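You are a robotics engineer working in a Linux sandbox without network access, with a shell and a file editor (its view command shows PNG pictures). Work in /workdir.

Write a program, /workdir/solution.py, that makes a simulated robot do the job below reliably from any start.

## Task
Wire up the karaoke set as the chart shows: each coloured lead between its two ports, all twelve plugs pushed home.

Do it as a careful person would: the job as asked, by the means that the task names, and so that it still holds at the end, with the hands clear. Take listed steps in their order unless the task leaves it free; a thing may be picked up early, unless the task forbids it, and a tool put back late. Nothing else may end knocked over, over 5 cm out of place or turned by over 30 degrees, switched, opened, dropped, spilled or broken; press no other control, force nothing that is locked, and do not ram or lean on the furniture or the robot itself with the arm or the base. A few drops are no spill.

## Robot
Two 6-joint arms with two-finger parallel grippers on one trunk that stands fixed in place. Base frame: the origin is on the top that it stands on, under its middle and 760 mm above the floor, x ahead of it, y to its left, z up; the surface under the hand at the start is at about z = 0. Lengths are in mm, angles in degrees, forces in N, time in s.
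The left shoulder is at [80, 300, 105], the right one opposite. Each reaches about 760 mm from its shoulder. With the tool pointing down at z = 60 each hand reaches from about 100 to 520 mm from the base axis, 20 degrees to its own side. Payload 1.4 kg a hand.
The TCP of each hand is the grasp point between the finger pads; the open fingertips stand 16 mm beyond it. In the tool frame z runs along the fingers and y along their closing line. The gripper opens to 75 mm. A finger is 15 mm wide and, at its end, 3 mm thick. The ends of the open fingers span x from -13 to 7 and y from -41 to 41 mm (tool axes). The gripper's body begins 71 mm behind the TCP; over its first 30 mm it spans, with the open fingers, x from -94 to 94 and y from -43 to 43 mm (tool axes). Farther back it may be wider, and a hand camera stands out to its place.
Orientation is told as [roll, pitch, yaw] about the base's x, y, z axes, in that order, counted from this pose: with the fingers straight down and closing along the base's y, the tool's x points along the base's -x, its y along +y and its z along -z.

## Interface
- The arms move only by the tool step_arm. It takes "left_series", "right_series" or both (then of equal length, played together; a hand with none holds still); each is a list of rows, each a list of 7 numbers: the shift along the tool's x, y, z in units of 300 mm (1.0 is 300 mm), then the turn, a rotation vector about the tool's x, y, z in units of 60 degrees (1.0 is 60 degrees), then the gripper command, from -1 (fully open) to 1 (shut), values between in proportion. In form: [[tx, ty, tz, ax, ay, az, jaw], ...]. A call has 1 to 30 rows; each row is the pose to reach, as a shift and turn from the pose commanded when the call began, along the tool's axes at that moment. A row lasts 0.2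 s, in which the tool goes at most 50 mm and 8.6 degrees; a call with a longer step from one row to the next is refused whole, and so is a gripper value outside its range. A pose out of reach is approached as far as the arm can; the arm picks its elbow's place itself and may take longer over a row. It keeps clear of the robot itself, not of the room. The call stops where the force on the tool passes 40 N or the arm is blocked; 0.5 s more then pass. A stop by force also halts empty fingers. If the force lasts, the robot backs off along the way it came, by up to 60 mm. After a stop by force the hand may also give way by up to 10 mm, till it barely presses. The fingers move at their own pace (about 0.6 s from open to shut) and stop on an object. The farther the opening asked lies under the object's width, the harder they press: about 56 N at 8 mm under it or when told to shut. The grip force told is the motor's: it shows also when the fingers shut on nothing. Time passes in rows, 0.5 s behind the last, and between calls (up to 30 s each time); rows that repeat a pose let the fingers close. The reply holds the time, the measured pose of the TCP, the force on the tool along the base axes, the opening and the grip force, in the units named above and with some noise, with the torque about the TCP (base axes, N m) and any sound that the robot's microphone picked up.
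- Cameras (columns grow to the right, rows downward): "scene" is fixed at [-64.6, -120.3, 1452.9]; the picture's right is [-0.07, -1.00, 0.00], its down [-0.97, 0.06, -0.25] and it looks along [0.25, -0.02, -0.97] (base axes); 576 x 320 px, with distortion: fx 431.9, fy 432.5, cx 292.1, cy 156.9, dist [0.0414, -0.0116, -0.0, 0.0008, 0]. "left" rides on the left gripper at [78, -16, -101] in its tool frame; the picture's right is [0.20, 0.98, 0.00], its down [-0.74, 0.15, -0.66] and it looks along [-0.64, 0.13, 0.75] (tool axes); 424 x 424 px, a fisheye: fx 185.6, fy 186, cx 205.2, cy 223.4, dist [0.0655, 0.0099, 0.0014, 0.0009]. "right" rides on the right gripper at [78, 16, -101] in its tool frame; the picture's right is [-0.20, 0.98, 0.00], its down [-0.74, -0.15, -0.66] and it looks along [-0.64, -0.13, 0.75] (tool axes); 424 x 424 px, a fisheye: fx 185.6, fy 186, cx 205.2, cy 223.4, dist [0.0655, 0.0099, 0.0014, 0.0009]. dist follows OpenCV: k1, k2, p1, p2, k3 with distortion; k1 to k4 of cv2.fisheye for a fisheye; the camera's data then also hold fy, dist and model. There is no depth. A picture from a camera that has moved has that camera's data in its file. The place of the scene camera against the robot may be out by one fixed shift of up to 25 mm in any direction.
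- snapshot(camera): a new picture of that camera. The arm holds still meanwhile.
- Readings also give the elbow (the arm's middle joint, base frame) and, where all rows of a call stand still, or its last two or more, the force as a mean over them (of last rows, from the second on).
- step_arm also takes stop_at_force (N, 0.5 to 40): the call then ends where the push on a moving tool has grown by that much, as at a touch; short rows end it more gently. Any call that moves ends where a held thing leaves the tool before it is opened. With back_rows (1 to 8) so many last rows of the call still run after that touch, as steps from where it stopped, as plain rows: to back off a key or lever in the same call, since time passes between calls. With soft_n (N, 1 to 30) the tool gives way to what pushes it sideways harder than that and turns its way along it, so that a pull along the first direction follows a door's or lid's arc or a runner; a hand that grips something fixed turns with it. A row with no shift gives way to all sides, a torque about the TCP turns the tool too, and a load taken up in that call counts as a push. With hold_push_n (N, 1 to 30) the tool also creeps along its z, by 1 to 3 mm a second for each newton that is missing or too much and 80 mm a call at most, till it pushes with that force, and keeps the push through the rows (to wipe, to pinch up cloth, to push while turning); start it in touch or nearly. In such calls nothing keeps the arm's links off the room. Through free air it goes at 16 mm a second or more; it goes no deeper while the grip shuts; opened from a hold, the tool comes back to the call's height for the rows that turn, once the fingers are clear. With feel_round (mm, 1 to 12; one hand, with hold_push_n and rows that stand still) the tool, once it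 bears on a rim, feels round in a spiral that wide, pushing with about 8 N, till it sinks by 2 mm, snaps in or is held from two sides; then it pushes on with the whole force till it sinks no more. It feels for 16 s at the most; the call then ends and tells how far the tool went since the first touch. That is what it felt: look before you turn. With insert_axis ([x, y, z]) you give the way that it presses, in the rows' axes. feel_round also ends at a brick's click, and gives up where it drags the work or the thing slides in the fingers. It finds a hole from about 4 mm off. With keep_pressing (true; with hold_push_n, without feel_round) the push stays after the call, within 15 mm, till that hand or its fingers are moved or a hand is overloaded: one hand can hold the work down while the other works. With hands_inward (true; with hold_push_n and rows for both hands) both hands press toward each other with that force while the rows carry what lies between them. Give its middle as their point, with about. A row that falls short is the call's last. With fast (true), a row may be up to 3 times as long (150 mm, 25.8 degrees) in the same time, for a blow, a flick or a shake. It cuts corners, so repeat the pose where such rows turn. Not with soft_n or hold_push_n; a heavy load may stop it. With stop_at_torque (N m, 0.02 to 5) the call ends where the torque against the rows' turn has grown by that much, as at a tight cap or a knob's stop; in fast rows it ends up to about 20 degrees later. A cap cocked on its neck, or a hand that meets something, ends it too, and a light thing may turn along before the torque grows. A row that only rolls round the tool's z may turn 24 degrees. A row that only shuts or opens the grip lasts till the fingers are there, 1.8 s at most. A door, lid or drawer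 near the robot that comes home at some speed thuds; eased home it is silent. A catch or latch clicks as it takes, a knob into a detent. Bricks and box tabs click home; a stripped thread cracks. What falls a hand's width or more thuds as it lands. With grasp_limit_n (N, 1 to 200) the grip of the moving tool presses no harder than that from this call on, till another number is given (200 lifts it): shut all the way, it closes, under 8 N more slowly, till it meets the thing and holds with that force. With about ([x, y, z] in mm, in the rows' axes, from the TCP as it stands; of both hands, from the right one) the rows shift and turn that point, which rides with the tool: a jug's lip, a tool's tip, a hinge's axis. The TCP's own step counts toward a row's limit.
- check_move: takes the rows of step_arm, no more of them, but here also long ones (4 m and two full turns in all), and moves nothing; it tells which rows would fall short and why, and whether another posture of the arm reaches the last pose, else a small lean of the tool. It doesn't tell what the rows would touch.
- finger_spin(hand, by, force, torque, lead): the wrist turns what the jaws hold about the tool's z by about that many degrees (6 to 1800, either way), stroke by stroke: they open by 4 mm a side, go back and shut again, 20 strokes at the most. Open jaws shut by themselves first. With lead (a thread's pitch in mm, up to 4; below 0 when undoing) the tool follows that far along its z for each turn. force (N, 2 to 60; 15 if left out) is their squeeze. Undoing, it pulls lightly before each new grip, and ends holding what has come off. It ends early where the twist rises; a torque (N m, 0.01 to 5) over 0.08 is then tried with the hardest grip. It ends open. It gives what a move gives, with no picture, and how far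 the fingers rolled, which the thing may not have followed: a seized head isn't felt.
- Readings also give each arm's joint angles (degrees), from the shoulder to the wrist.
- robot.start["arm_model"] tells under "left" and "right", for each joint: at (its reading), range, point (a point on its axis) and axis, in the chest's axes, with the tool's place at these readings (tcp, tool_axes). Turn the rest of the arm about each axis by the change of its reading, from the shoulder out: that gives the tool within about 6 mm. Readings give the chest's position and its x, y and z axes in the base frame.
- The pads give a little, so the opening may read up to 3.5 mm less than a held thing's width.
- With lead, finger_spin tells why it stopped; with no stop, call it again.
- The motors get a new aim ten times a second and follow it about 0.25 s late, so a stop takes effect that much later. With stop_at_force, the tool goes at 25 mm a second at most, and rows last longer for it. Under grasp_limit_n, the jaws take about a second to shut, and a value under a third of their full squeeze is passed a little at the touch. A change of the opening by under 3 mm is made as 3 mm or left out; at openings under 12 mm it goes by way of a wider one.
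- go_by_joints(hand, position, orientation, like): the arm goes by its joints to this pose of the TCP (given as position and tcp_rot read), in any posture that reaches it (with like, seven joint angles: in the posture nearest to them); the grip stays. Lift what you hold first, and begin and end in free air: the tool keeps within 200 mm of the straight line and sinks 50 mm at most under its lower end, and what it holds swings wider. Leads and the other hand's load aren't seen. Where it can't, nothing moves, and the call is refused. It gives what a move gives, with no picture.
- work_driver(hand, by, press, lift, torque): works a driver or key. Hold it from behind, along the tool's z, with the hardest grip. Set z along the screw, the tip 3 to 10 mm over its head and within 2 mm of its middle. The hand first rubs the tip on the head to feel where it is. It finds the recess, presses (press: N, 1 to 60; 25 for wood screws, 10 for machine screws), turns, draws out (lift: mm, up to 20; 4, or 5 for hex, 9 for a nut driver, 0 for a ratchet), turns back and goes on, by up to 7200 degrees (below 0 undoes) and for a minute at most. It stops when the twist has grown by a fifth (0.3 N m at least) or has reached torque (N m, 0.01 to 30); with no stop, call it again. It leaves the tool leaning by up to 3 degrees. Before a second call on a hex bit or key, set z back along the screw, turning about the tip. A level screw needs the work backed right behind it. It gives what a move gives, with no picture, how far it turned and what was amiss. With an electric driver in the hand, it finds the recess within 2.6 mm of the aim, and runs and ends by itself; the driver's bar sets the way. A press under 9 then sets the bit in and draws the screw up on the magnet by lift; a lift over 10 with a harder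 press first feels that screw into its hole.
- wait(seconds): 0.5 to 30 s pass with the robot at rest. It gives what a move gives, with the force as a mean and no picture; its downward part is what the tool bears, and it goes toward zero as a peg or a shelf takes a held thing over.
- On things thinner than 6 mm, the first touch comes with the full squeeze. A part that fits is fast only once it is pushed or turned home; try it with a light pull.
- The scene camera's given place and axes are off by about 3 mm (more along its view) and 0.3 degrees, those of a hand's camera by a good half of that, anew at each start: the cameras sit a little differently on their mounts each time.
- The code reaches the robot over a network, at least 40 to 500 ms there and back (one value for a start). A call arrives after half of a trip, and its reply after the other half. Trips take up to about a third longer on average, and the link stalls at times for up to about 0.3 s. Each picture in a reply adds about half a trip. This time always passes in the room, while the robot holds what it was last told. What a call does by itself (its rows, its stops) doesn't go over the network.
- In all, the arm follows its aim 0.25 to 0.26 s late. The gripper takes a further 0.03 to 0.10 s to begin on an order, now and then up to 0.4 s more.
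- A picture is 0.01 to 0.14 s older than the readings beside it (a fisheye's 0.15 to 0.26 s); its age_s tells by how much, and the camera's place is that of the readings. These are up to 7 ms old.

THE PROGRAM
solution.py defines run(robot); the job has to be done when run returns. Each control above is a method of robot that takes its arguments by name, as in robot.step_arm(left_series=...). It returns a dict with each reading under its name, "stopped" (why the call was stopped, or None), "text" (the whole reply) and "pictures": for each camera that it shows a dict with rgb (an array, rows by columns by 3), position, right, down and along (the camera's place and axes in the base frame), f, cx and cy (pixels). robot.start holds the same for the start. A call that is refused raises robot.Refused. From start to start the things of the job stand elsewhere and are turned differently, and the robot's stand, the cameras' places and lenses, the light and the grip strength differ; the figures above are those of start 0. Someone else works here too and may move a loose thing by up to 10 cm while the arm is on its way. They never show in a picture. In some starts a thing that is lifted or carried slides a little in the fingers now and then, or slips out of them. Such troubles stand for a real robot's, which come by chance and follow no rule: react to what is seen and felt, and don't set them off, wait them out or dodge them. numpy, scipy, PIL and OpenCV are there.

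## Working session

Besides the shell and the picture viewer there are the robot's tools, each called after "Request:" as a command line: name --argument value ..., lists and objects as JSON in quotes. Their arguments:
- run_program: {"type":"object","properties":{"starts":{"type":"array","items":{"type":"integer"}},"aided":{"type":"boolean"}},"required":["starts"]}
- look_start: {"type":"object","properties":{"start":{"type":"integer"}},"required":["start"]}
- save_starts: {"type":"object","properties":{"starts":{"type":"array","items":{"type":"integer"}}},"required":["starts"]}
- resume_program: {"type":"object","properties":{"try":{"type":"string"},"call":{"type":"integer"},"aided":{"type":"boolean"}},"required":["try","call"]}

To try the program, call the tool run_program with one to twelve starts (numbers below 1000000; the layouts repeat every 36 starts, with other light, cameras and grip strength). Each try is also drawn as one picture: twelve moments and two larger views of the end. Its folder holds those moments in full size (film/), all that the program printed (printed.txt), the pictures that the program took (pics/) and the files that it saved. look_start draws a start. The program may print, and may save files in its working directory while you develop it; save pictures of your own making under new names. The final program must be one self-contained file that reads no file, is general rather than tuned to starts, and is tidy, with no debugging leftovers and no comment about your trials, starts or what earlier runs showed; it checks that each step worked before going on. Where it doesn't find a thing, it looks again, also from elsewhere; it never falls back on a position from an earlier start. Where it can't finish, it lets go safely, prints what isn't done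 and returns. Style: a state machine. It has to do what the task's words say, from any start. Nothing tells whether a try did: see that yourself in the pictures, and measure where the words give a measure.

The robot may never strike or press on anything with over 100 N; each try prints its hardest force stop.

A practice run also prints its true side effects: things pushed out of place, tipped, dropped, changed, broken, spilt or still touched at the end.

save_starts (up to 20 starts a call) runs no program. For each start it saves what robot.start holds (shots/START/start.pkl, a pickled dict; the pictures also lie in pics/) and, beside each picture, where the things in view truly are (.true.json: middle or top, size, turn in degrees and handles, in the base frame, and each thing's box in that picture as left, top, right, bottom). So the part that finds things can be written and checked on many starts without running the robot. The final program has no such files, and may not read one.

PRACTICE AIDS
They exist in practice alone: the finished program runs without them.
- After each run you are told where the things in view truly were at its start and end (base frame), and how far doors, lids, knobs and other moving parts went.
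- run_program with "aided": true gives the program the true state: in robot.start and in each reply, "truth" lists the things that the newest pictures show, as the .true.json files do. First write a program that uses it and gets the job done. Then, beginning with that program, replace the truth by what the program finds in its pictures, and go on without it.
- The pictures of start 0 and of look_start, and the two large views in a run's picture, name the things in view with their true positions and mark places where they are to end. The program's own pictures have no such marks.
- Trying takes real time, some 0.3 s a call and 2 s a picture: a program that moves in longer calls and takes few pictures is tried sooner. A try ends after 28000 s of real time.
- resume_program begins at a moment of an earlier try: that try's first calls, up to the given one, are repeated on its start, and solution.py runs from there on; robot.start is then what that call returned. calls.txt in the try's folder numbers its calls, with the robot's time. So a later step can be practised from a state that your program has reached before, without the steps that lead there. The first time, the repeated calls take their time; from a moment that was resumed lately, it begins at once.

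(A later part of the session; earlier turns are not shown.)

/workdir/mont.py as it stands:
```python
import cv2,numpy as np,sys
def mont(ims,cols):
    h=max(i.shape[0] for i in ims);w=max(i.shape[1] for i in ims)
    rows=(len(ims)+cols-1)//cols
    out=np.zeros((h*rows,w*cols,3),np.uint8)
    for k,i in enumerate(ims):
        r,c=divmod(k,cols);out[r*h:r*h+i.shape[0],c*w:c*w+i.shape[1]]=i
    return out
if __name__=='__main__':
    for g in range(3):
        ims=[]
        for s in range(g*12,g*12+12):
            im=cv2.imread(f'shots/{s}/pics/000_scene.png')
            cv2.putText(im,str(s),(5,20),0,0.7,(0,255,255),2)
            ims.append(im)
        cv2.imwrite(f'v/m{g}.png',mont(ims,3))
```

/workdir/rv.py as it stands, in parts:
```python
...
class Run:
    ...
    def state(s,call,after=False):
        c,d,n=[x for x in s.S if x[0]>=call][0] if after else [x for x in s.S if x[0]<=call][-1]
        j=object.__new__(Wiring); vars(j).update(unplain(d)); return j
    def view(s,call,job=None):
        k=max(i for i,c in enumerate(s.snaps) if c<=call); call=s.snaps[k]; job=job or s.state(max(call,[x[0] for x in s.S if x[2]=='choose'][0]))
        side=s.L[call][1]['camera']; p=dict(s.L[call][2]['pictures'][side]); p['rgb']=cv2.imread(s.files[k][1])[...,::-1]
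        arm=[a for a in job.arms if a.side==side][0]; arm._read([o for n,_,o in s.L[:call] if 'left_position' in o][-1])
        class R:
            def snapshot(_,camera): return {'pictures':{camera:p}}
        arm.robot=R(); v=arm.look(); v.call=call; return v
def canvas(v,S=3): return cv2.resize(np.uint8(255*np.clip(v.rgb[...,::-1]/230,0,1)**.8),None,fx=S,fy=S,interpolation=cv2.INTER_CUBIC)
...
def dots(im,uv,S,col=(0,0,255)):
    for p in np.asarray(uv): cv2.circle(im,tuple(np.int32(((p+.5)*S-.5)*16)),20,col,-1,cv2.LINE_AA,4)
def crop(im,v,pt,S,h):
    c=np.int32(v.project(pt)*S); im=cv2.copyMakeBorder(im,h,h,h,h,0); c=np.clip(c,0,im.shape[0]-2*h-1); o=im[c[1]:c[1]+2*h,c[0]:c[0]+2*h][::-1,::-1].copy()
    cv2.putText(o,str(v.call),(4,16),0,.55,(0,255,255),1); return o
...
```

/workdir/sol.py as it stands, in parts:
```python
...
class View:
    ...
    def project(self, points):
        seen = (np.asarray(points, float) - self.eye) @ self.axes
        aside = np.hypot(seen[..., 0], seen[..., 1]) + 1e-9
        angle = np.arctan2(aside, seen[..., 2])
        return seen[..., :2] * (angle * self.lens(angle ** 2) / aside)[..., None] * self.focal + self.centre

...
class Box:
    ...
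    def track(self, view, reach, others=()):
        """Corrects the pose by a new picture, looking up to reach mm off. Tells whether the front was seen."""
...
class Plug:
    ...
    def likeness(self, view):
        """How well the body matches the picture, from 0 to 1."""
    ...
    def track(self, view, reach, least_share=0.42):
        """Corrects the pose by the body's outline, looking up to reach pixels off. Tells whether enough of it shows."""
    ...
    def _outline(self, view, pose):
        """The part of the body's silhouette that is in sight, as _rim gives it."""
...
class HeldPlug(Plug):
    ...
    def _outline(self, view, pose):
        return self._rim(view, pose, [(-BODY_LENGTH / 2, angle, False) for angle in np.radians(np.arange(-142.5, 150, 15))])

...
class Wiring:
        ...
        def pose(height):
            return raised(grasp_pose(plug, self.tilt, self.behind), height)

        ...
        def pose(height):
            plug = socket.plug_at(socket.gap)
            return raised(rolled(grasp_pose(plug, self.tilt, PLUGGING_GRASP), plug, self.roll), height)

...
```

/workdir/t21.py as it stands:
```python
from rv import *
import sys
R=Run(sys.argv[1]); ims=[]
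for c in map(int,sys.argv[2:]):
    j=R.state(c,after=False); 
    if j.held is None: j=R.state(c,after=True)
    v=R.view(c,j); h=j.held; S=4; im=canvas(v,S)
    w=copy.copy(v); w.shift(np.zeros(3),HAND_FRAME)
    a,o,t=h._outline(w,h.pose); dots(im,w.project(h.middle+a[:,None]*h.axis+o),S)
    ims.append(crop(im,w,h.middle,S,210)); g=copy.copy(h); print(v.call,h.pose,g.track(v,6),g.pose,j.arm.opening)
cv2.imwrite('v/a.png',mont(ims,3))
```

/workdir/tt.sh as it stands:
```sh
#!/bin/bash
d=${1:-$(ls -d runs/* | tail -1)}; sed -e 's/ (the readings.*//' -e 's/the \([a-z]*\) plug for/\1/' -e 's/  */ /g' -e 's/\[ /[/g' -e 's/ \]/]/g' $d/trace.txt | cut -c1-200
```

```bash
cd /workdir && ./tt.sh runs/040_start37 | awk '$1>=175 && $1<=290' | head -90; python t21.py 040_start37 192 198 210 730 736 745
```

```text
 178 PICK green MIXER MIC 2 right tilt 46 0 8.0 [298.4 -13.6 6.6 -2.8 17.5] spot None
 185 hold [16.4 -0.6 -5. -1.9 0.] 13.9 f [0. -0. 2.]
 186 CARRY green MIXER MIC 2 right
 192 gap 14.0 side -1.5 up -23.0 box [354.9 -144.8 29.7 0.1] held [-0.2 -3.2 -1.9 0.] f [-0. 1. 1.]
 192 ENTER green MIXER MIC 2 right
 194 gap 6.2 side 0.1 up -0.1 box [354.8 -144.1 29.3 0.1] held [-0.6 -3.3 -1.9 -0.] f [-0. 0. -0.]
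 196 gap 3.2 side -0.4 up -0.2 box [355.2 -144.5 29. 0.1] held [-0.6 -3.3 -1.9 0.] f [0. -0. 0.]
 198 gap -2.2 side -0.1 up -1.0 box [355.3 -144.5 28.8 0.] held [-0.3 -3.4 -1.9 -0.] f [-0. 1. 0.]
 199 P2.0 > -3.3 side 1.0 up -0.6 f [-1. 0. -0.]
 200 gap -3.2 side 1.0 up -0.4 box [355.4 -145. 29. -0.1] held [-0.8 -3.3 -1.9 -0.] f [-1. 0. -0.]
 201 P3.5 > -3.7 side 1.3 up -0.6 f [-4. 0. -1.]
 201 PUSH green MIXER MIC 2 right
 202 T6.0 > -4.1 side 1.9 up -0.6 f [-6. 2. 0.]
 203 seen 3.5 miss 1.2 [355.9 -145.7 -0.2] True
 204 T6.0 > -3.9 side 1.3 up 1.3 f [-5. 3. 0.]
 205 seen 3.8 miss 1.5 [356. -145.8 -0.3] True
 206 T6.0 > -3.8 side 1.5 up 1.4 f [-7. 1. -0.]
 207 seen 3.7 miss 2.2 [356.1 -145.7 -0.3] True
 207 BACK_OFF green MIXER MIC 2 right
 208 T0.0 > 14.1 side 2.5 up 2.0 f [1. 2. -1.]
 209 seen -12.6 miss 4.0 [354.7 -144.3 0.1] True
 210 seen -12.6 miss 4.1 [354.6 -144.3 0.1] True
 210 gap 12.6 side 3.5 up 1.2 box [354.6 -144.3 29.2 0.1] held [-0.5 -3.1 -1.9 -0.] f [1. 2. -1.]
 210 ENTER green MIXER MIC 2 right
 212 gap 6.5 side 0.5 up 0.6 box [354.9 -143.8 28.9 0.1] held [-0.3 -3.4 -1.9 -0.] f [1. 1. -0.]
 214 gap 3.9 side 0.9 up 1.1 box [355.2 -144.7 29.2 -0.] held [-0.5 -3. -1.9 -0.] f [-1. 0. -1.]
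 216 gap -2.9 side 0.5 up 0.0 box [354.6 -143.5 28.9 0.2] held [-0.3 -3.3 -1.9 0.] f [0. -1. 0.]
 217 P2.0 > -4.2 side 0.5 up -1.7 f [-3. 1. 1.]
 218 gap -3.5 side -1.1 up -1.6 box [355.2 -145. 28.9 -0.] held [-0.3 -3.3 -1.9 0.] f [-3. 1. 1.]
 219 P3.5 > -3.9 side -0.8 up -1.2 f [-2. 1. -0.]
 219 PUSH green MIXER MIC 2 right
 220 T6.0 > -4.6 side -0.5 up -1.6 f [-4. 4. -1.]
 221 seen 3.6 miss 1.6 [356.1 -145.9 -0.2] True
 222 T6.0 > -3.8 side -1.3 up -0.3 f [-4. 3. 0.]
 223 seen 3.8 miss 1.2 [356.1 -145.8 -0.3] True
 224 T6.0 > -4.0 side -0.9 up 0.3 f [-6. 2. 1.]
 225 seen 3.9 miss 1.1 [356.1 -145.8 -0.3] True
 225 BACK_OFF green MIXER MIC 2 right
 226 T0.0 > 14.1 side -1.7 up -1.9 f [0. 3. 0.]
 227 seen -13.0 miss 2.4 [355.2 -144.7 -0.] True
 228 seen -13.0 miss 2.5 [355.2 -144.8 -0.] True
 228 gap 13.0 side -0.5 up -2.5 box [355.2 -144.8 29.4 -0.] held [-0.5 -3.1 -1.9 -0.] f [0. 3. 0.]
 228 ENTER green MIXER MIC 2 right
 230 gap 5.8 side 1.3 up -1.5 box [355. -144.1 28.9 0.1] held [-0.5 -3.8 -1.9 -0.] f [-0. 1. -1.]
 232 gap 2.4 side -1.6 up -2.5 box [355.2 -144.6 28.8 -0.] held [-0.5 -3.6 -1.9 -0.] f [-0. 1. 0.]
 234 gap 3.1 side 0.4 up -1.2 box [355.1 -144.5 29.1 -0.] held [-0.3 -3.1 -1.9 -0.] f [-0. 2. 0.]
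 236 gap -3.0 side 0.6 up -1.8 box [354.7 -143.3 28.8 0.2] held [-0.2 -3.4 -1.9 -0.] f [1. 1. -1.]
 237 P2.0 > -4.5 side 0.8 up -3.4 f [-2. 0. 0.]
 238 gap -3.7 side -0.5 up -2.9 box [355.4 -145. 29.1 -0.] held [-0.5 -3.5 -1.9 -0.] f [-2. 0. 0.]
 239 P3.5 > -4.2 side 0.0 up -2.8 f [-5. 1. 1.]
 239 PUSH green MIXER MIC 2 right
 240 T6.0 > -4.6 side 0.2 up -3.2 f [-5. 1. 0.]
 241 seen 3.8 miss 2.4 [356.1 -145.7 -0.3] True
 242 T6.0 > -3.7 side -0.3 up -1.7 f [-6. 2. 0.]
 243 seen 3.7 miss 1.8 [356.2 -145.7 -0.3] True
 244 T6.0 > -3.8 side -0.2 up -1.7 f [-6. 1. 0.]
 245 seen 3.7 miss 1.7 [356.2 -145.7 -0.3] True
 245 BACK_OFF green MIXER MIC 2 right
 246 T0.0 > 13.6 side -1.6 up -3.0 f [0. 3. 0.]
 247 seen -12.2 miss 3.6 [354.9 -144.7 0.1] True
 248 seen -12.1 miss 3.6 [354.9 -144.7 0.1] True
 248 gap 12.1 side -0.5 up -3.8 box [354.9 -144.7 29.4 0.1] held [-0.7 -3.3 -1.9 -0.] f [0. 3. 0.]
 248 ENTER green MIXER MIC 2 right
 250 gap 5.8 side 0.6 up 1.0 box [354.8 -143.9 28.9 0.2] held [-0.3 -3.5 -1.9 -0.] f [0. -0. -0.]
 252 gap 4.1 side 0.1 up 2.3 box [355.1 -144.4 29. 0.1] held [-0.5 -3.5 -1.9 -0.] f [1. -1. -1.]
 254 gap -2.5 side -1.0 up 3.1 box [355.1 -144.6 28.9 -0.] held [-0.4 -3.4 -1.9 -0.] f [1. -0. -1.]
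 255 P2.0 > -3.9 side 0.6 up -0.3 f [-3. 0. -1.]
 256 gap -3.6 side 0.0 up -0.4 box [355.4 -144.8 28.9 -0.] held [-0.1 -3.2 -1.9 0.] f [-3. 0. -1.]
 257 P3.5 > -3.6 side 0.2 up -0.0 f [-3. 1. -1.]
 257 PUSH green MIXER MIC 2 right
 258 T6.0 > -4.6 side 0.8 up -0.6 f [-6. 3. -0.]
 259 seen 3.8 miss 0.3 [356.2 -145.8 -0.2] True
 260 T6.0 > -3.8 side -0.3 up 0.7 f [-6. 2. 0.]
 261 seen 3.9 miss 0.9 [356.1 -145.7 -0.2] True
 262 T6.0 > -4.0 side -0.0 up 0.9 f [-6. 2. -0.]
 263 seen 3.7 miss 0.9 [356.4 -145.9 -0.2] True
 263 BACK_OFF green MIXER MIC 2 right
 263 TROUBLE green MIXER MIC 2 did not find its hole
 263 RECOVER green MIXER MIC 2 right
 264 T0.0 > 14.0 side 1.1 up -0.3 f [-1. 2. 0.]
 265 seen -12.6 miss 2.5 [355.1 -144.7 0.1] True
 265 LAY_DOWN green MIXER MIC 2 right
 271 LOCATE orange MIXER OUT R right
 290 PICK orange MIXER OUT R right tilt 33 0 0 [264.9 -191. 7.5 -0.2 1.6] spot [325. -311.]
192 [16.4 -0.2 -3.2 -1.9  0. ] True [16.4 -0.2 -3.3 -1.9  0. ] 13.9
198 [16.4 -0.2 -3.2 -1.9  0. ] True [16.4 -0.4 -3.3 -1.9 -0. ] 13.9
210 [16.4 -0.5 -3.1 -1.9 -0. ] True [16.4 -0.5 -3.1 -1.9 -0. ] 13.9
730 [ 10.   -2.5 -11.7  -3.6  -0. ] True [ 10.   -2.5 -11.7  -3.6  -0. ] 14.2
736 [ 10.   -2.5 -11.7  -3.6  -0. ] True [ 10.   -2.6 -11.8  -3.6  -0. ] 14.0
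745 [ 10.   -2.5 -11.7  -3.6  -0. ] True [ 10.   -1.7 -11.5  -3.6  -0. ] 14.0
```

```bash
cd /workdir && ./tt.sh runs/040_start37 | awk '$1>=700' | head -90
```

```text
 bl(303,322,-2) ye(295,274,3) gr(278,235,-1) gr(276,-34,-2) ye(287,-82,-2) bl(281,-118,-3) or(265,-192,1) re(277,-222,-1) pu(303,-268,-8) pu(255,-536,-10) re(270,-579,-1) or(274,-630,1)
 bl(303,322,-2) ye(295,274,3) gr(278,235,-1) gr(276,-34,-2) ye(287,-82,-2) bl(281,-118,-3) or(265,-192,1) re(277,-222,-1) pu(303,-268,-8) pu(255,-536,-10) re(270,-579,-1) or(274,-630,1)
 bl(303,322,-2) ye(295,274,3) gr(278,235,-1) gr(276,-34,-2) ye(287,-82,-2) bl(281,-118,-3) or(265,-192,1) re(277,-222,-1) pu(303,-268,-8) pu(255,-536,-10) re(270,-579,-1) or(274,-630,1)
 700 T6.0 > -24.5 side 0.9 up -0.6 f [-5. 2. -3.]
 701 seen 24.7 miss 1.0 [451.3 -536.9 -3.4] True
 702 T6.0 > -28.9 side 1.0 up -1.0 f [-5. 1. -3.]
 703 seen 29.0 miss 0.8 [451. -537.9 -3.2] True
 704 ! None snap []
 704 T6.0 > -31.9 side 0.4 up -0.9 f [-3. 1. -2.]
 705 T6.0 > -32.2 side 0.6 up -0.6 f [-7. 3. -2.]
 708 VERIFY orange RIGHT IN right
 712 note RIGHT True [451. -537.9 27.5 -3.2] [450.4 -537. 29.2 -0.1 -0.4 -5.]
 712 measure IN True 0.0 seen -0.2 sharp 0.17 True [450.4 -537. -5.]
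 712 LOCATE green MIXER MIC 2 right
 716 PICK green MIXER MIC 2 right tilt 46 0 8.0 [295.7 -23.4 7.2 -0.9 50.2] spot None
 723 hold [10. -0.7 -11.1 -3.6 0.] 14.2 f [1. 1. 2.]
 724 CARRY green MIXER MIC 2 right
 730 gap 13.0 side 6.5 up -20.0 box [354.7 -143.4 29.4 0.1] held [-2.5 -11.7 -3.6 -0.] f [1. -1. 1.]
 730 ENTER green MIXER MIC 2 right
 732 gap 6.6 side -0.0 up 1.1 box [354.7 -144. 28.8 -0.1] held [-2.6 -11.7 -3.6 -0.] f [-0. -0. -1.]
 734 gap 2.9 side -0.8 up -0.8 box [354.3 -143. 28.8 0.1] held [-2.5 -11.9 -3.6 -0.] f [1. -1. -0.]
 736 gap -1.2 side -2.1 up -0.3 box [354.7 -143.9 28.6 -0.1] held [-2.6 -11.8 -3.6 -0.] f [-0. -1. -1.]
 737 P2.0 > -8.8 side -4.4 up -8.2 f [-0. 0. 1.]
 738 gap -8.9 side -4.3 up -8.3 box [354.6 -143.6 28.5 -0.1] held [-2.5 -11.7 -3.6 -0.] f [-0. 0. 1.]
 739 P3.5 > -15.7 side -2.0 up -6.5 f [-2. -1. -0.]
 739 PUSH green MIXER MIC 2 right
 740 T6.0 > -17.0 side -1.7 up -6.7 f [-4. 2. 0.]
 741 seen 15.2 miss 7.0 [356.3 -145.8 -0.4] True
 742 T7.0 > -15.5 side -3.6 up -5.7 f [-7. 2. 0.]
 743 seen 15.5 miss 6.7 [356.2 -145.7 -0.5] True
 744 T8.0 > -15.7 side -3.8 up -4.8 f [-7. 2. 0.]
 745 seen 15.4 miss 5.7 [356.5 -145.6 -0.6] True
 746 T9.0 > -15.9 side -3.7 up -3.6 f [-8. 3. -1.]
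 747 seen 15.9 miss 5.3 [356.4 -146.1 -0.6] True
 748 T10.0 > -16.2 side -3.9 up -3.3 f [-10. 2. 1.]
 749 seen 15.9 miss 5.2 [356.7 -146.1 -0.7] True
 752 VERIFY green MIXER MIC 2 right
 756 measure MIC 2 True None seen 99.0 sharp 0.00 False [357.5 -146.5 -0.2]
 756 measure MIC 1 True 0.0 seen 0.4 sharp 0.12 True [357.5 -146.5 -0.2]
 756 measure MUSIC L True 0.0 seen -0.7 sharp 0.25 True [357.5 -146.5 -0.2]
 756 TROUBLE green MIXER MIC 2 is not in its port
 756 RECOVER green MIXER MIC 2 right
 757 SEARCH green MIXER MIC 2 right
 760 LEFT(439,234,-0.8) MICS(408,79,-0.7) MIXER(357,-146,-0.2) MUSIC(511,-337,12.5) RIGHT(450,-537,-5.0) 
 gr(290,-126,6)
 760 LOCATE green MIXER MIC 2 right
 764 PICK green MIXER MIC 2 right tilt 46 0 8.0 [289.5 -125.9 7.1 -1. 9.3] spot None
 771 hold [15.6 -2.5 -7. -2.3 0.] 13.8 f [-0. 1. 1.]
 772 CARRY green MIXER MIC 2 right
 778 gap 14.6 side 0.1 up -22.3 box [354.5 -143.9 29.7 0.] held [-0.3 -7.3 -2.7 -0.] f [-0. 0. -0.]
 778 ENTER green MIXER MIC 2 right
 780 gap 7.0 side -0.2 up -0.2 box [354.7 -143.9 29. 0.1] held [-0.2 -7.7 -2.5 -0.] f [0. -0. -0.]
 782 gap 2.6 side -1.1 up 0.1 box [354.1 -143.4 29. 0.1] held [-0.1 -7.7 -2.3 -0.] f [0. -1. -1.]
 784 gap -1.7 side -2.4 up -1.2 box [354.6 -144.4 28.9 -0.] held [-0.4 -7.5 -2.2 -0.] f [-1. -0. 0.]
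 785 P2.0 > -4.4 side -0.0 up -1.7 f [-0. -1. -2.]
 786 gap -4.5 side -0.1 up -1.2 box [354.6 -144.3 29.2 -0.] held [-0.2 -7.5 -2.4 -0.] f [-0. -1. -2.]
 787 P3.5 > -8.5 side 0.2 up 0.3 f [-1. 0. -2.]
 787 PUSH green MIXER MIC 2 right
 788 T6.0 > -15.2 side 0.8 up -0.8 f [-2. 4. -3.]
 789 seen 14.1 miss 0.4 [355.5 -145.2 -0.2] True
 790 T6.0 > -20.7 side -0.2 up -0.6 f [-1. 3. -3.]
 791 seen 20.7 miss 0.8 [355.5 -144.9 -0.3] True
 792 T6.0 > -25.0 side 0.2 up -0.5 f [-2. 2. -1.]
 793 seen 24.7 miss 0.6 [355.8 -145.3 -0.3] True
 794 T6.0 > -28.7 side 0.0 up -0.4 f [-4. 2. 0.]
 795 seen 29.0 miss 0.7 [355.4 -145.1 -0.3] True
 796 ! None snap []
 796 T6.0 > -32.8 side -0.1 up -0.7 f [-2. 3. -2.]
 797 T6.0 > -34.0 side 0.2 up -0.4 f [-5. 3. -0.]
 800 VERIFY green MIXER MIC 2 right
 804 note MIXER True [355.4 -145.1 29.1 -0.3] [357.2 -146.5 30.7 0.2 -0.2 -0.2]
 804 measure MIC 2 True 0.0 seen 0.4 sharp 0.11 True [357.2 -146.5 -0.2]
 804 measure MIC 1 True 0.0 seen 0.2 sharp 0.11 True [357.2 -146.5 -0.2]
 804 measure MUSIC L True 0.0 seen -1.0 sharp 0.23 True [357.2 -146.5 -0.2]
 804 VERIFY blue MIXER OUT L right
 808 measure OUT L True 0.0 seen 0.3 sharp 0.25 True [356.7 -145.2 -0.1]
 810 VERIFY blue LEFT IN left
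 814 measure IN True 0.0 seen 0.1 sharp 0.16 True [439.5 232.8 -0.9]
 814 VERIFY yellow MICS A left
 818 measure A True 0.0 seen 0.7 sharp 0.16 True [407.1 77.6 -0.4]
 818 measure B True 0.0 seen 0.3 sharp 0.19 True [407.1 77.6 -0.4]
 820 VERIFY purple MUSIC L right
 824 measure L True 0.0 seen -1.6 sharp 0.13 True [510.7 -338.8 13.2]
 824 measure R True 0.0 seen -1.1 sharp 0.13 True [510.7 -338.8 13.2]
 824 VERIFY red MIXER MUSIC R right
 828 measure MUSIC R True 0.0 seen 0.5 sharp 0.13 True [356.6 -145.5 -0.]
 828 measure OUT R True 0.0 seen -0.3 sharp 0.11 True [356.6 -145.5 -0.]
 828 VERIFY orange RIGHT IN right
 832 measure IN True 0.0 seen -0.2 sharp 0.15 True [449.5 -538.6 -4.9]
 832 FINISH orange RIGHT IN right
```

View /workdir/v/a.png

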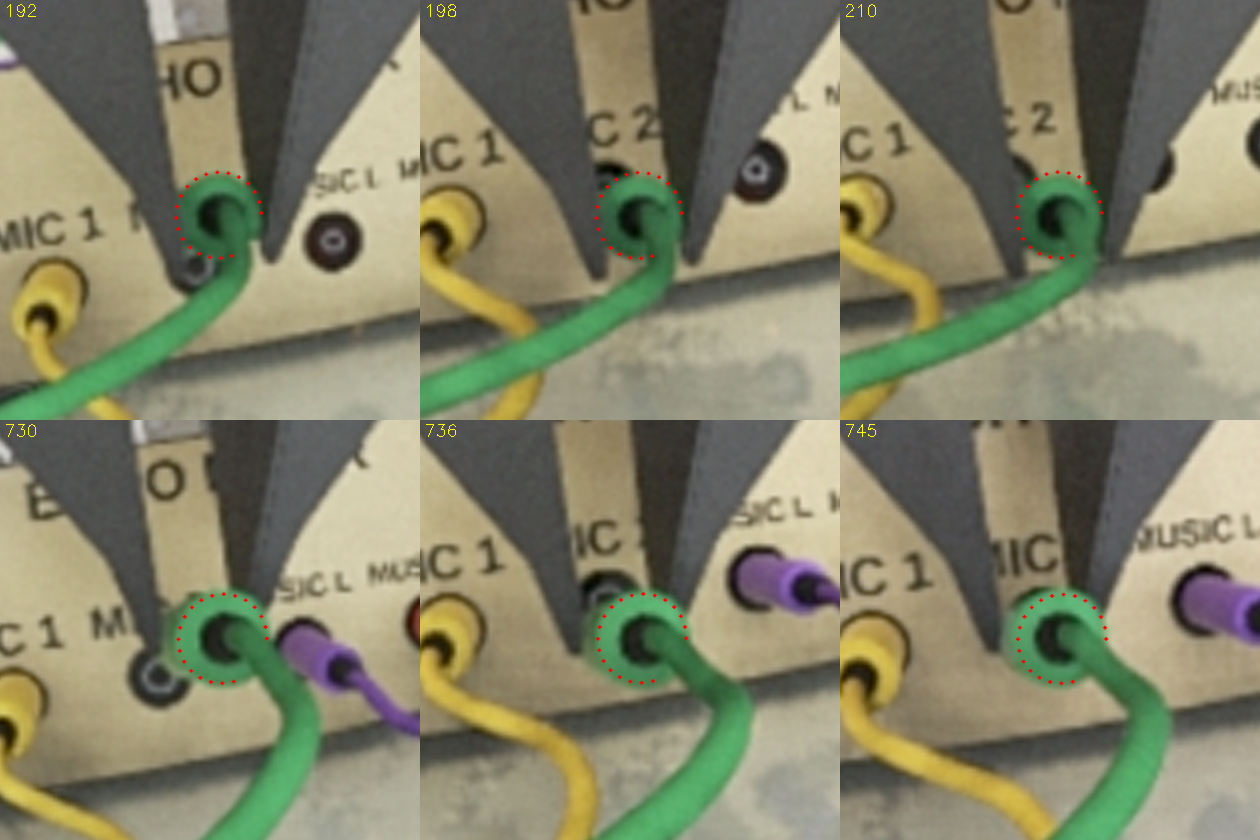

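```bash
cd /workdir && cat > t34.py <<'E'
from rv import *
import sys
R=Run(sys.argv[1]); ims=[]
for c in map(int,sys.argv[2:]):
    j=R.state(c); p=copy.copy(j.plug); S=4
    nxt=[x[0] for x in R.S if x[0]>c][0]
    for k in [k for k in R.snaps if c<k<=nxt]:
        v=R.view(k,j); im=canvas(v,S); b=p.pose.copy(); ok=p.track(v,8)
        a,o,t=p._outline(v,p.pose); dots(im,v.project(p.middle+a[:,None]*p.axis+o),S)
        ims.append(crop(im,v,p.middle,S,300)); print(k,b,ok,p.pose,'tool',v.tool_position,'lik %.2f'%p.likeness(v))
    for k in range(c,nxt+1):
        n,kw,o=R.L[k]
        if 'left_position' in o: print('  ',k,n,o[j.arm.side+'_position'],o[j.arm.side+'_tcp_rot'],o[j.arm.side+'_wrist_force'],o[j.arm.side+'_width'])
cv2.imwrite('v/a.png',mont(ims,2))
E
python t34.py 040_start37 178 716
```

```text
181 [298.4 -13.6   6.6  -2.8  17.5] True [297.3 -10.    8.2  -5.5  16.2] tool [282.7 -17.5  61.8] lik 0.43
183 [297.3 -10.    8.2  -5.5  16.2] True [295.8 -10.5   9.1  -7.1  15.8] tool [281.3 -14.1  32.2] lik 0.40
   180 step_arm [275.5, -13.0, 70.1] [4.5, -46.2, 13.3] [0.6, 0.8, 1.0] 25.0
   182 step_arm [274.1, -9.6, 40.7] [4.3, -46.3, 12.5] [0.2, -1.0, -1.0] 25.0
   184 step_arm [272.1, -10.0, 22.4] [4.5, -46.2, 11.9] [-0.1, 0.6, 0.9] 25.0
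   185 step_arm [272.5, -9.8, 22.4] [4.7, -46.2, 11.8] [0.2, -0.1, 1.5] 13.9
   186 step_arm [270.5, -13.1, 34.3] [3.9, -45.8, 12.4] [2.4, 2.2, -2.7] 13.9
719 [295.7 -23.4   7.2  -0.9  50.2] True [298.  -20.6   8.5  -7.   47.6] tool [283.4 -36.4  63.2] lik 0.43
721 [298.  -20.6   8.5  -7.   47.6] True [297.2 -21.9   9.2  -9.2  46.4] tool [286.3 -32.7  32.7] lik 0.40
   718 step_arm [276.3, -32.9, 72.4] [1.8, -47.5, 48.1] [-0.7, 0.1, 0.7] 25.0
   720 step_arm [279.1, -29.2, 42.3] [2.0, -47.5, 45.8] [0.3, 0.4, -0.7] 25.0
   722 step_arm [281.2, -24.6, 29.9] [2.7, -49.0, 44.3] [-0.1, 0.2, 2.3] 25.0
   723 step_arm [281.3, -24.9, 29.8] [2.6, -48.9, 44.3] [1.1, 1.0, 2.2] 14.2
   724 step_arm [276.4, -32.8, 35.4] [2.1, -46.9, 44.6] [-1.0, -0.1, -1.3] 14.2
```

View /workdir/v/a.png

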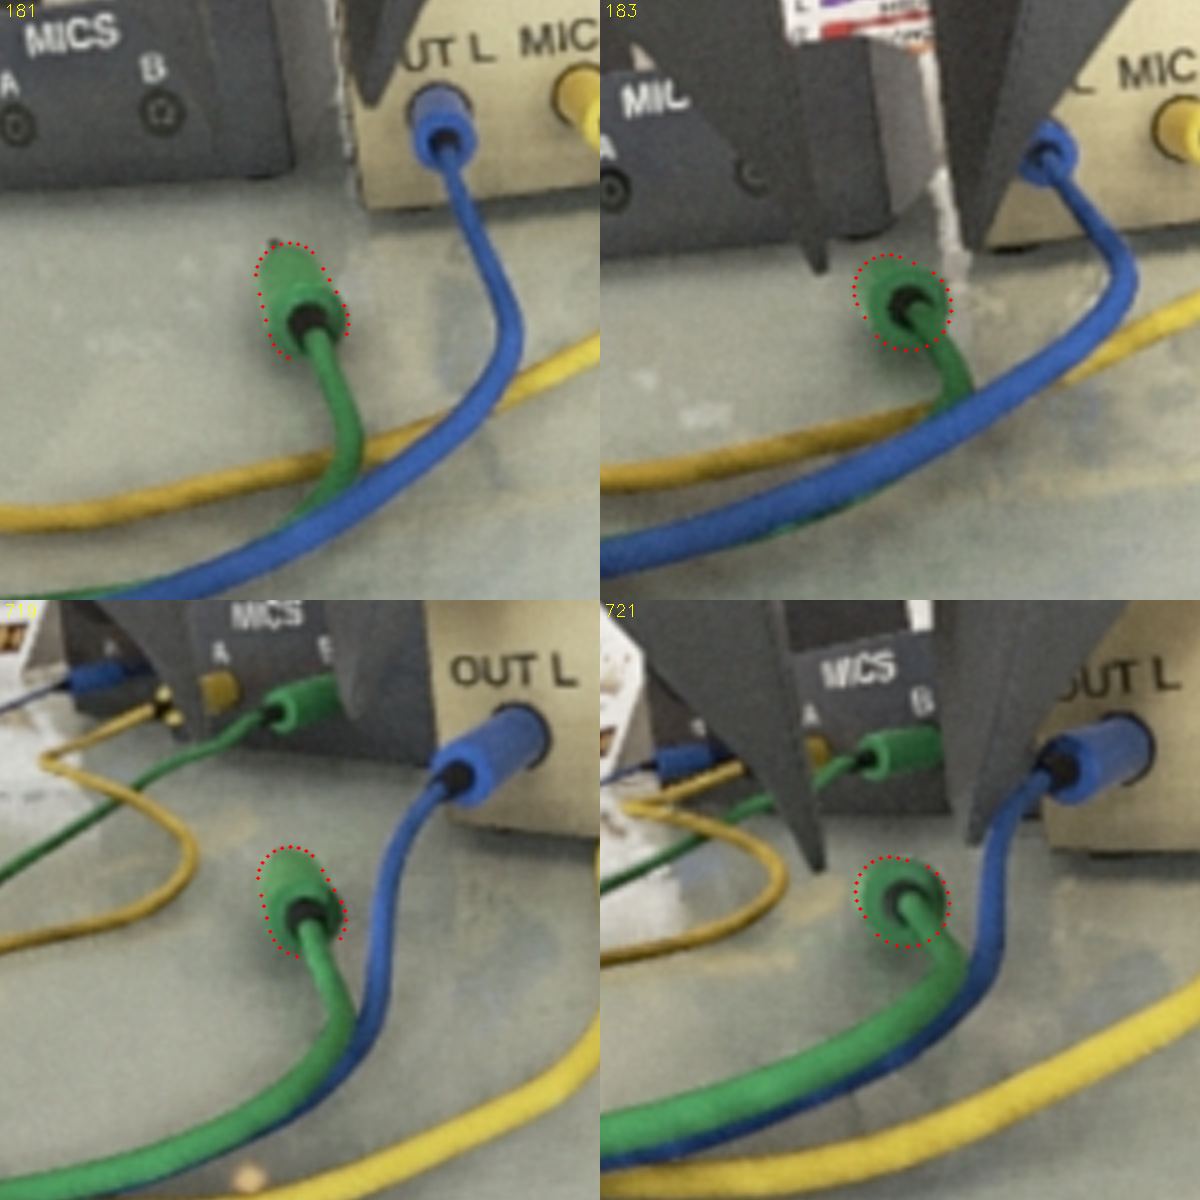

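```bash
cd /workdir && cat > t35.py <<'E'
from rv import *
import sys
for name in sys.argv[1:]:
    R=Run(name); print(name)
    for i,(c,d,n) in enumerate(R.S):
        if n!='pick' or R.S[i+1][2]!='carry': continue
        j=R.state(c); p=copy.copy(j.plug); nxt=R.S[i+1][0]; out=[]
        p.covariance=p.covariance+np.diag([0,0,1.5,5,0])**2
        ks=[k for k in R.snaps if c<k<=nxt]
        for k,r in zip(ks,(8,4)):
            v=R.view(k,j); ok=p.track(v,r); out.append('%5.1f z%4.1f %s'%(p.pose[3],p.pose[2],'' if ok else 'X'))
        h0=R.state(nxt).held
        later=[x for x in R.S[i+1:i+5] if x[2]=='push']
        h1=R.state(later[0][0]).held if later else h0
        tilt=j.tilt
        print(c,'%-7s'%p.colour,'tilt',tilt,'first %5.1f'%j.plug.pose[3],*out,'| sd %.1f'%np.sqrt(p.covariance[3,3]),'| prior %5.1f z %5.1f -> %5.1f z %5.1f n=%d'%(h0.pose[3],h0.pose[2],h1.pose[3],h1.pose[2],h1.sightings),'d %.1f'%(h1.pose[3]-h0.pose[3]))
E
python t35.py 040_start37 040_start39 040_start58 040_start79 039_start65 039_start43
```

```text
040_start37
62 yellow  tilt 46 first  -0.4   0.2 z 6.6    0.6 z 6.8  | sd 0.5 | prior  -1.9 z  -7.2 ->  -2.0 z  -7.4 n=4 d -0.1
132 blue    tilt 46 first   1.4   1.4 z 8.3 X   1.4 z 8.3 X | sd 5.1 | prior  -2.5 z  -7.6 ->  -1.0 z  -7.7 n=5 d 1.5
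178 green   tilt 46 first  -2.8  -5.8 z 8.1   -6.4 z 8.7  | sd 0.4 | prior  -1.9 z  -5.0 ->  -1.9 z  -3.3 n=0 d 0.0
310 red     tilt 39 first  -3.0  -0.2 z 5.2    0.4 z 5.6  | sd 0.7 | prior   4.7 z  -7.6 ->   4.4 z  -7.6 n=4 d -0.3
348 purple  tilt 46 first   0.5  -0.5 z 5.1    0.6 z 5.3  | sd 0.6 | prior  -2.6 z  -8.9 ->   2.0 z  -7.8 n=5 d 4.5
390 orange  tilt 46 first  -2.7  -1.9 z 6.9   -1.3 z 7.3  | sd 0.5 | prior  -2.0 z  -6.3 ->  -2.2 z  -7.3 n=5 d -0.2
436 purple  tilt 46 first   0.0   0.7 z 6.5    0.5 z 7.2  | sd 0.8 | prior  -2.1 z  -8.0 ->  -2.0 z  -9.0 n=5 d 0.1
478 green   tilt 46 first  -0.8   1.9 z 8.2    1.5 z 8.5  | sd 0.7 | prior  -2.0 z  -8.2 ->  -2.4 z  -8.6 n=5 d -0.5
528 red     tilt 46 first  -0.3  -0.7 z 6.9   -0.4 z 6.3  | sd 0.7 | prior  -2.3 z  -9.1 ->  -2.3 z  -9.2 n=6 d 0.0
570 yellow  tilt 46 first  -4.6   1.5 z 7.0    0.4 z 6.9  | sd 0.6 | prior  -2.3 z  -8.9 ->  -2.7 z  -8.5 n=5 d -0.4
624 blue    tilt 46 first  -1.6   0.4 z 9.3    0.4 z 8.6  | sd 0.6 | prior  -2.6 z  -8.6 ->  -2.8 z  -8.8 n=6 d -0.2
670 orange  tilt 46 first  -1.4  -0.3 z 8.5    0.3 z 8.9  | sd 0.5 | prior  -1.8 z  -6.9 ->  -1.7 z  -7.6 n=5 d 0.1
716 green   tilt 46 first  -0.9  -9.8 z10.1  -10.4 z 9.8  | sd 0.3 | prior  -3.6 z -11.1 ->  -3.6 z -11.7 n=0 d 0.0
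764 green   tilt 46 first  -1.0   1.2 z 6.9    0.5 z 6.9  | sd 0.5 | prior  -2.3 z  -7.0 ->  -2.4 z  -7.5 n=5 d -0.1
040_start39
102 yellow  tilt 46 first  -0.2  -0.0 z 8.3    0.8 z 7.7  | sd 0.5 | prior  -2.3 z  -8.7 ->  -1.9 z  -8.9 n=5 d 0.3
148 blue    tilt 46 first   0.1   1.4 z 7.3    0.8 z 8.1  | sd 0.8 | prior  -2.3 z  -7.6 ->  -1.9 z  -8.4 n=5 d 0.3
192 green   tilt 46 first   0.6   2.2 z 7.9    1.5 z 7.8  | sd 0.7 | prior  -1.8 z  -8.5 ->  -1.6 z  -8.8 n=5 d 0.1
337 red     tilt 46 first  -0.8   0.9 z 6.6    0.4 z 6.9  | sd 0.7 | prior  -2.6 z -10.0 ->  -2.3 z -10.2 n=5 d 0.3
375 purple  tilt 46 first   0.2   1.8 z 6.7    1.8 z 6.7 X | sd 2.0 | prior  -2.3 z -10.3 ->  -2.3 z -10.2 n=1 d -0.0
420 purple  tilt 46 first  -0.4   0.8 z 7.8    0.7 z 7.4  | sd 0.8 | prior  -2.6 z  -9.7 ->  -2.1 z -10.2 n=5 d 0.5
467 green   tilt 42 first  -2.1   1.7 z 8.1    1.2 z 7.6  | sd 0.6 | prior   2.2 z  -7.9 ->   2.9 z  -8.4 n=5 d 0.7
513 red     tilt 46 first  -0.5   0.7 z 7.7    0.4 z 7.2  | sd 0.6 | prior  -2.0 z  -9.0 ->  -1.7 z -10.5 n=5 d 0.4
556 yellow  tilt 42 first  -2.2  -0.3 z 9.2    0.1 z 8.7  | sd 0.6 | prior   1.8 z  -7.2 ->   1.2 z  -7.2 n=5 d -0.6
602 orange  tilt 46 first  -1.6   0.6 z 8.8    1.0 z 8.4  | sd 0.5 | prior  -2.3 z  -7.6 ->  -1.5 z  -8.3 n=5 d 0.8
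810 blue    tilt 46 first  -0.1   0.8 z 9.1    0.1 z 9.4  | sd 0.6 | prior  -2.5 z  -8.5 ->  -2.4 z  -8.0 n=6 d 0.1
1003 orange  tilt 46 first  -2.6  -7.7 z 8.7   -7.9 z 8.6  | sd 0.5 | prior  -2.4 z  -6.4 ->  -2.4 z  -4.9 n=0 d 0.0
040_start58
86 red     tilt 46 first  -2.3  -2.3 z 8.1   -0.5 z 7.5  | sd 0.7 | prior  -2.0 z  -7.1 ->  -1.8 z  -7.6 n=1 d 0.2
152 orange  tilt 46 first  -0.9  -1.1 z10.6   -0.5 z10.1  | sd 0.5 | prior  -1.9 z  -5.8 ->  -1.9 z  -6.0 n=0 d 0.0
200 purple  tilt 46 first  -2.3   1.9 z 8.5    1.6 z 8.4  | sd 0.7 | prior  -2.3 z  -7.4 ->  -0.5 z  -7.2 n=2 d 1.8
266 yellow  tilt 46 first  -1.0  -1.0 z10.5    0.9 z 8.6  | sd 0.5 | prior  -1.8 z  -5.4 ->  -1.7 z  -6.1 n=2 d 0.2
336 blue    tilt 46 first  -1.7  -3.9 z 6.7   -4.5 z 6.6  | sd 1.1 | prior  -1.9 z  -7.1 ->  -0.6 z  -6.1 n=4 d 1.3
378 green   tilt 46 first  -0.1   0.4 z 8.5    1.3 z 8.0  | sd 0.6 | prior  -2.2 z  -6.3 ->  -2.2 z  -6.4 n=0 d -0.0
713 green   tilt 46 first  -0.1   2.4 z 7.5    1.1 z 7.3  | sd 0.6 | prior  -2.4 z  -7.2 ->  -2.3 z  -7.5 n=5 d 0.1
794 yellow  tilt 46 first  -0.9  -1.4 z 8.0   -0.5 z 7.3  | sd 0.5 | prior  -2.2 z  -6.7 ->  -2.2 z  -6.9 n=5 d -0.0
863 blue    tilt 46 first  -0.2   2.4 z 6.5    1.2 z 6.6  | sd 0.5 | prior  -2.2 z  -7.0 ->  -2.0 z  -7.5 n=5 d 0.2
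933 orange  tilt 46 first   0.9   0.2 z14.4    0.3 z14.4  | sd 0.5 | prior  -2.0 z  -6.1 ->  -1.6 z  -6.5 n=2 d 0.3
979 red     tilt 46 first  -2.6  -0.7 z 9.3   -0.3 z 9.3  | sd 0.6 | prior  -1.9 z  -6.8 ->  -2.2 z  -7.7 n=6 d -0.3
040_start79
145 red     tilt 46 first  -1.4   0.7 z 6.7    0.7 z 6.9  | sd 0.6 | prior  -2.2 z -10.2 ->  -2.3 z -10.4 n=5 d -0.1
183 purple  tilt 46 first  -0.2  -0.0 z 7.2    0.4 z 7.2  | sd 0.7 | prior  -2.3 z  -9.3 ->   1.6 z  -8.9 n=4 d 3.9
250 orange  tilt 46 first  -0.1  -5.4 z 9.9   -5.5 z10.1  | sd 0.4 | prior  -2.1 z  -7.8 ->  -2.1 z  -6.5 n=0 d -0.0
439 green   tilt 46 first  -2.9   1.5 z 6.2    0.7 z 6.7  | sd 0.5 | prior  -2.7 z  -8.7 ->  -2.3 z  -8.3 n=1 d 0.4
485 blue    tilt 46 first  -2.6   0.1 z 5.8    0.8 z 5.0  | sd 0.5 | prior  -2.0 z  -7.9 ->   3.2 z  -7.3 n=6 d 5.2
537 yellow  tilt 46 first  -3.2  -4.6 z 8.8   -2.8 z 7.7  | sd 0.5 | prior  -2.4 z  -8.1 ->  -3.0 z  -7.6 n=2 d -0.6
587 purple  tilt 39 first   0.1   0.6 z 7.0    0.3 z 7.4  | sd 0.9 | prior   4.8 z -10.4 ->   3.9 z -10.4 n=5 d -0.8
629 green   tilt 46 first  -1.6   1.2 z 6.7    1.3 z 6.7  | sd 0.5 | prior  -2.5 z  -8.2 ->  -2.1 z  -8.5 n=6 d 0.4
679 red     tilt 46 first  -2.1   1.8 z 5.7    1.2 z 6.4  | sd 0.6 | prior  -2.5 z  -8.9 ->  -2.6 z  -8.7 n=5 d -0.1
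717 yellow  tilt 46 first  -1.4  -1.4 z 8.6   -0.7 z 7.5  | sd 0.5 | prior  -2.2 z  -8.2 ->  -1.8 z  -8.8 n=5 d 0.4
765 blue    tilt 46 first  -2.3  -0.2 z 7.0    0.1 z 6.5  | sd 0.5 | prior  -1.9 z  -8.3 ->  -1.4 z  -8.6 n=5 d 0.5
850 orange  tilt 46 first  -2.6  -0.7 z 8.1   -0.3 z 7.4  | sd 0.5 | prior  -2.3 z  -6.8 ->  -2.3 z  -7.4 n=5 d 0.0
039_start65
110 yellow  tilt 46 first  -2.7  -0.8 z 9.6   -0.4 z 8.9  | sd 0.5 | prior  -2.0 z  -6.3 ->  -2.1 z  -6.5 n=5 d -0.1
151 blue    tilt 46 first  -2.3   0.6 z 8.7    0.3 z 8.6  | sd 0.5 | prior  -2.2 z  -7.3 ->  -1.7 z  -7.2 n=5 d 0.4
192 green   tilt 46 first  -3.9   0.8 z 7.9    1.0 z 8.4  | sd 0.5 | prior  -1.9 z  -7.3 ->  -2.3 z  -7.0 n=5 d -0.4
347 orange  tilt 46 first  -1.9  -0.6 z 9.6    0.0 z 8.9  | sd 0.5 | prior  -2.2 z  -6.8 ->  -2.6 z  -7.4 n=5 d -0.4
392 red     tilt 46 first  -1.8  -0.7 z 7.6   -0.0 z 7.6  | sd 0.7 | prior  -2.3 z  -8.3 ->  -2.5 z  -8.5 n=6 d -0.2
433 purple  tilt 46 first  -0.8   0.3 z 7.0    0.9 z 6.1  | sd 1.0 | prior  -2.0 z  -8.3 ->  -0.9 z  -7.9 n=6 d 1.1
475 purple  tilt 42 first  -1.3  -0.6 z 7.3   -1.2 z 7.0  | sd 1.1 | prior   1.6 z  -7.9 ->   1.0 z  -8.3 n=5 d -0.6
512 red     tilt 46 first  -2.5  -0.4 z 7.0   -0.2 z 5.5  | sd 0.6 | prior  -2.2 z  -7.9 ->  -3.0 z  -8.2 n=5 d -0.7
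554 green   tilt 46 first  -0.6   1.8 z 7.1    1.4 z 7.3  | sd 0.5 | prior  -2.1 z  -9.3 ->  -2.6 z  -9.7 n=5 d -0.5
624 yellow  tilt 46 first  -5.4  -2.1 z 9.4   -1.1 z 8.3  | sd 0.5 | prior  -2.3 z  -8.7 ->  -3.4 z  -8.8 n=3 d -1.0
673 orange  tilt 46 first  -2.4  -1.1 z 8.7   -0.2 z 7.8  | sd 0.5 | prior  -1.9 z  -7.0 ->  -2.0 z  -7.5 n=5 d -0.1
747 blue    tilt 46 first  -0.3  -0.6 z 9.2   -0.0 z 8.4  | sd 0.5 | prior  -2.7 z  -9.0 ->  -1.7 z  -9.4 n=5 d 1.0
039_start43
105 red     tilt 46 first  -2.5   0.1 z 6.8    0.2 z 7.0  | sd 0.6 | prior  -2.5 z -11.4 ->  -2.6 z -11.5 n=5 d -0.1
144 purple  tilt 46 first  -1.4  -1.0 z 7.8    1.3 z 7.2  | sd 0.9 | prior  -2.6 z -11.2 ->  -0.7 z -11.5 n=3 d 1.8
185 orange  tilt 39 first  -0.2  -0.9 z12.3   -0.4 z12.0  | sd 0.6 | prior   4.7 z  -9.1 ->   3.9 z  -9.3 n=5 d -0.8
331 blue    tilt 46 first  -0.8   0.6 z 9.1   -0.0 z 8.9  | sd 0.6 | prior  -2.9 z -10.5 ->  -1.6 z  -9.5 n=5 d 1.4
376 green   tilt 46 first  -1.6  -0.6 z 8.6   -0.4 z 7.7  | sd 0.5 | prior  -2.7 z  -9.1 ->  -3.1 z  -9.4 n=6 d -0.4
487 yellow  tilt 46 first  -1.2  -2.2 z 8.6   -2.1 z 8.8  | sd 0.4 | prior  -2.8 z  -8.9 ->  -3.3 z  -8.4 n=1 d -0.6
534 green   tilt 46 first  -1.7   0.1 z 7.8    0.2 z 7.5  | sd 0.5 | prior  -2.2 z  -9.3 ->  -2.0 z -10.2 n=5 d 0.2
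579 yellow  tilt 46 first  -2.5  -3.3 z 8.6   -2.9 z 7.7  | sd 0.5 | prior  -2.2 z  -9.1 ->  -3.4 z  -9.5 n=5 d -1.2
626 blue    tilt 46 first  -1.1   0.1 z 6.8    0.8 z 6.3  | sd 0.5 | prior  -2.1 z  -9.7 ->  -2.1 z  -9.7 n=0 d 0.0
658 red     tilt 46 first  -1.7  -1.0 z 7.6   -0.3 z 7.9  | sd 0.7 | prior  -2.3 z  -8.2 ->  -2.3 z  -8.1 n=5 d -0.0
739 orange  tilt 46 first  -2.9  -0.2 z 9.5   -0.9 z 8.9  | sd 0.5 | prior  -2.1 z  -6.1 ->  -2.3 z  -7.0 n=5 d -0.2
788 blue    tilt 46 first  -1.7   0.3 z 6.5    0.3 z 6.1  | sd 0.5 | prior  -2.4 z -10.4 ->  -1.9 z  -9.8 n=5 d 0.5
```

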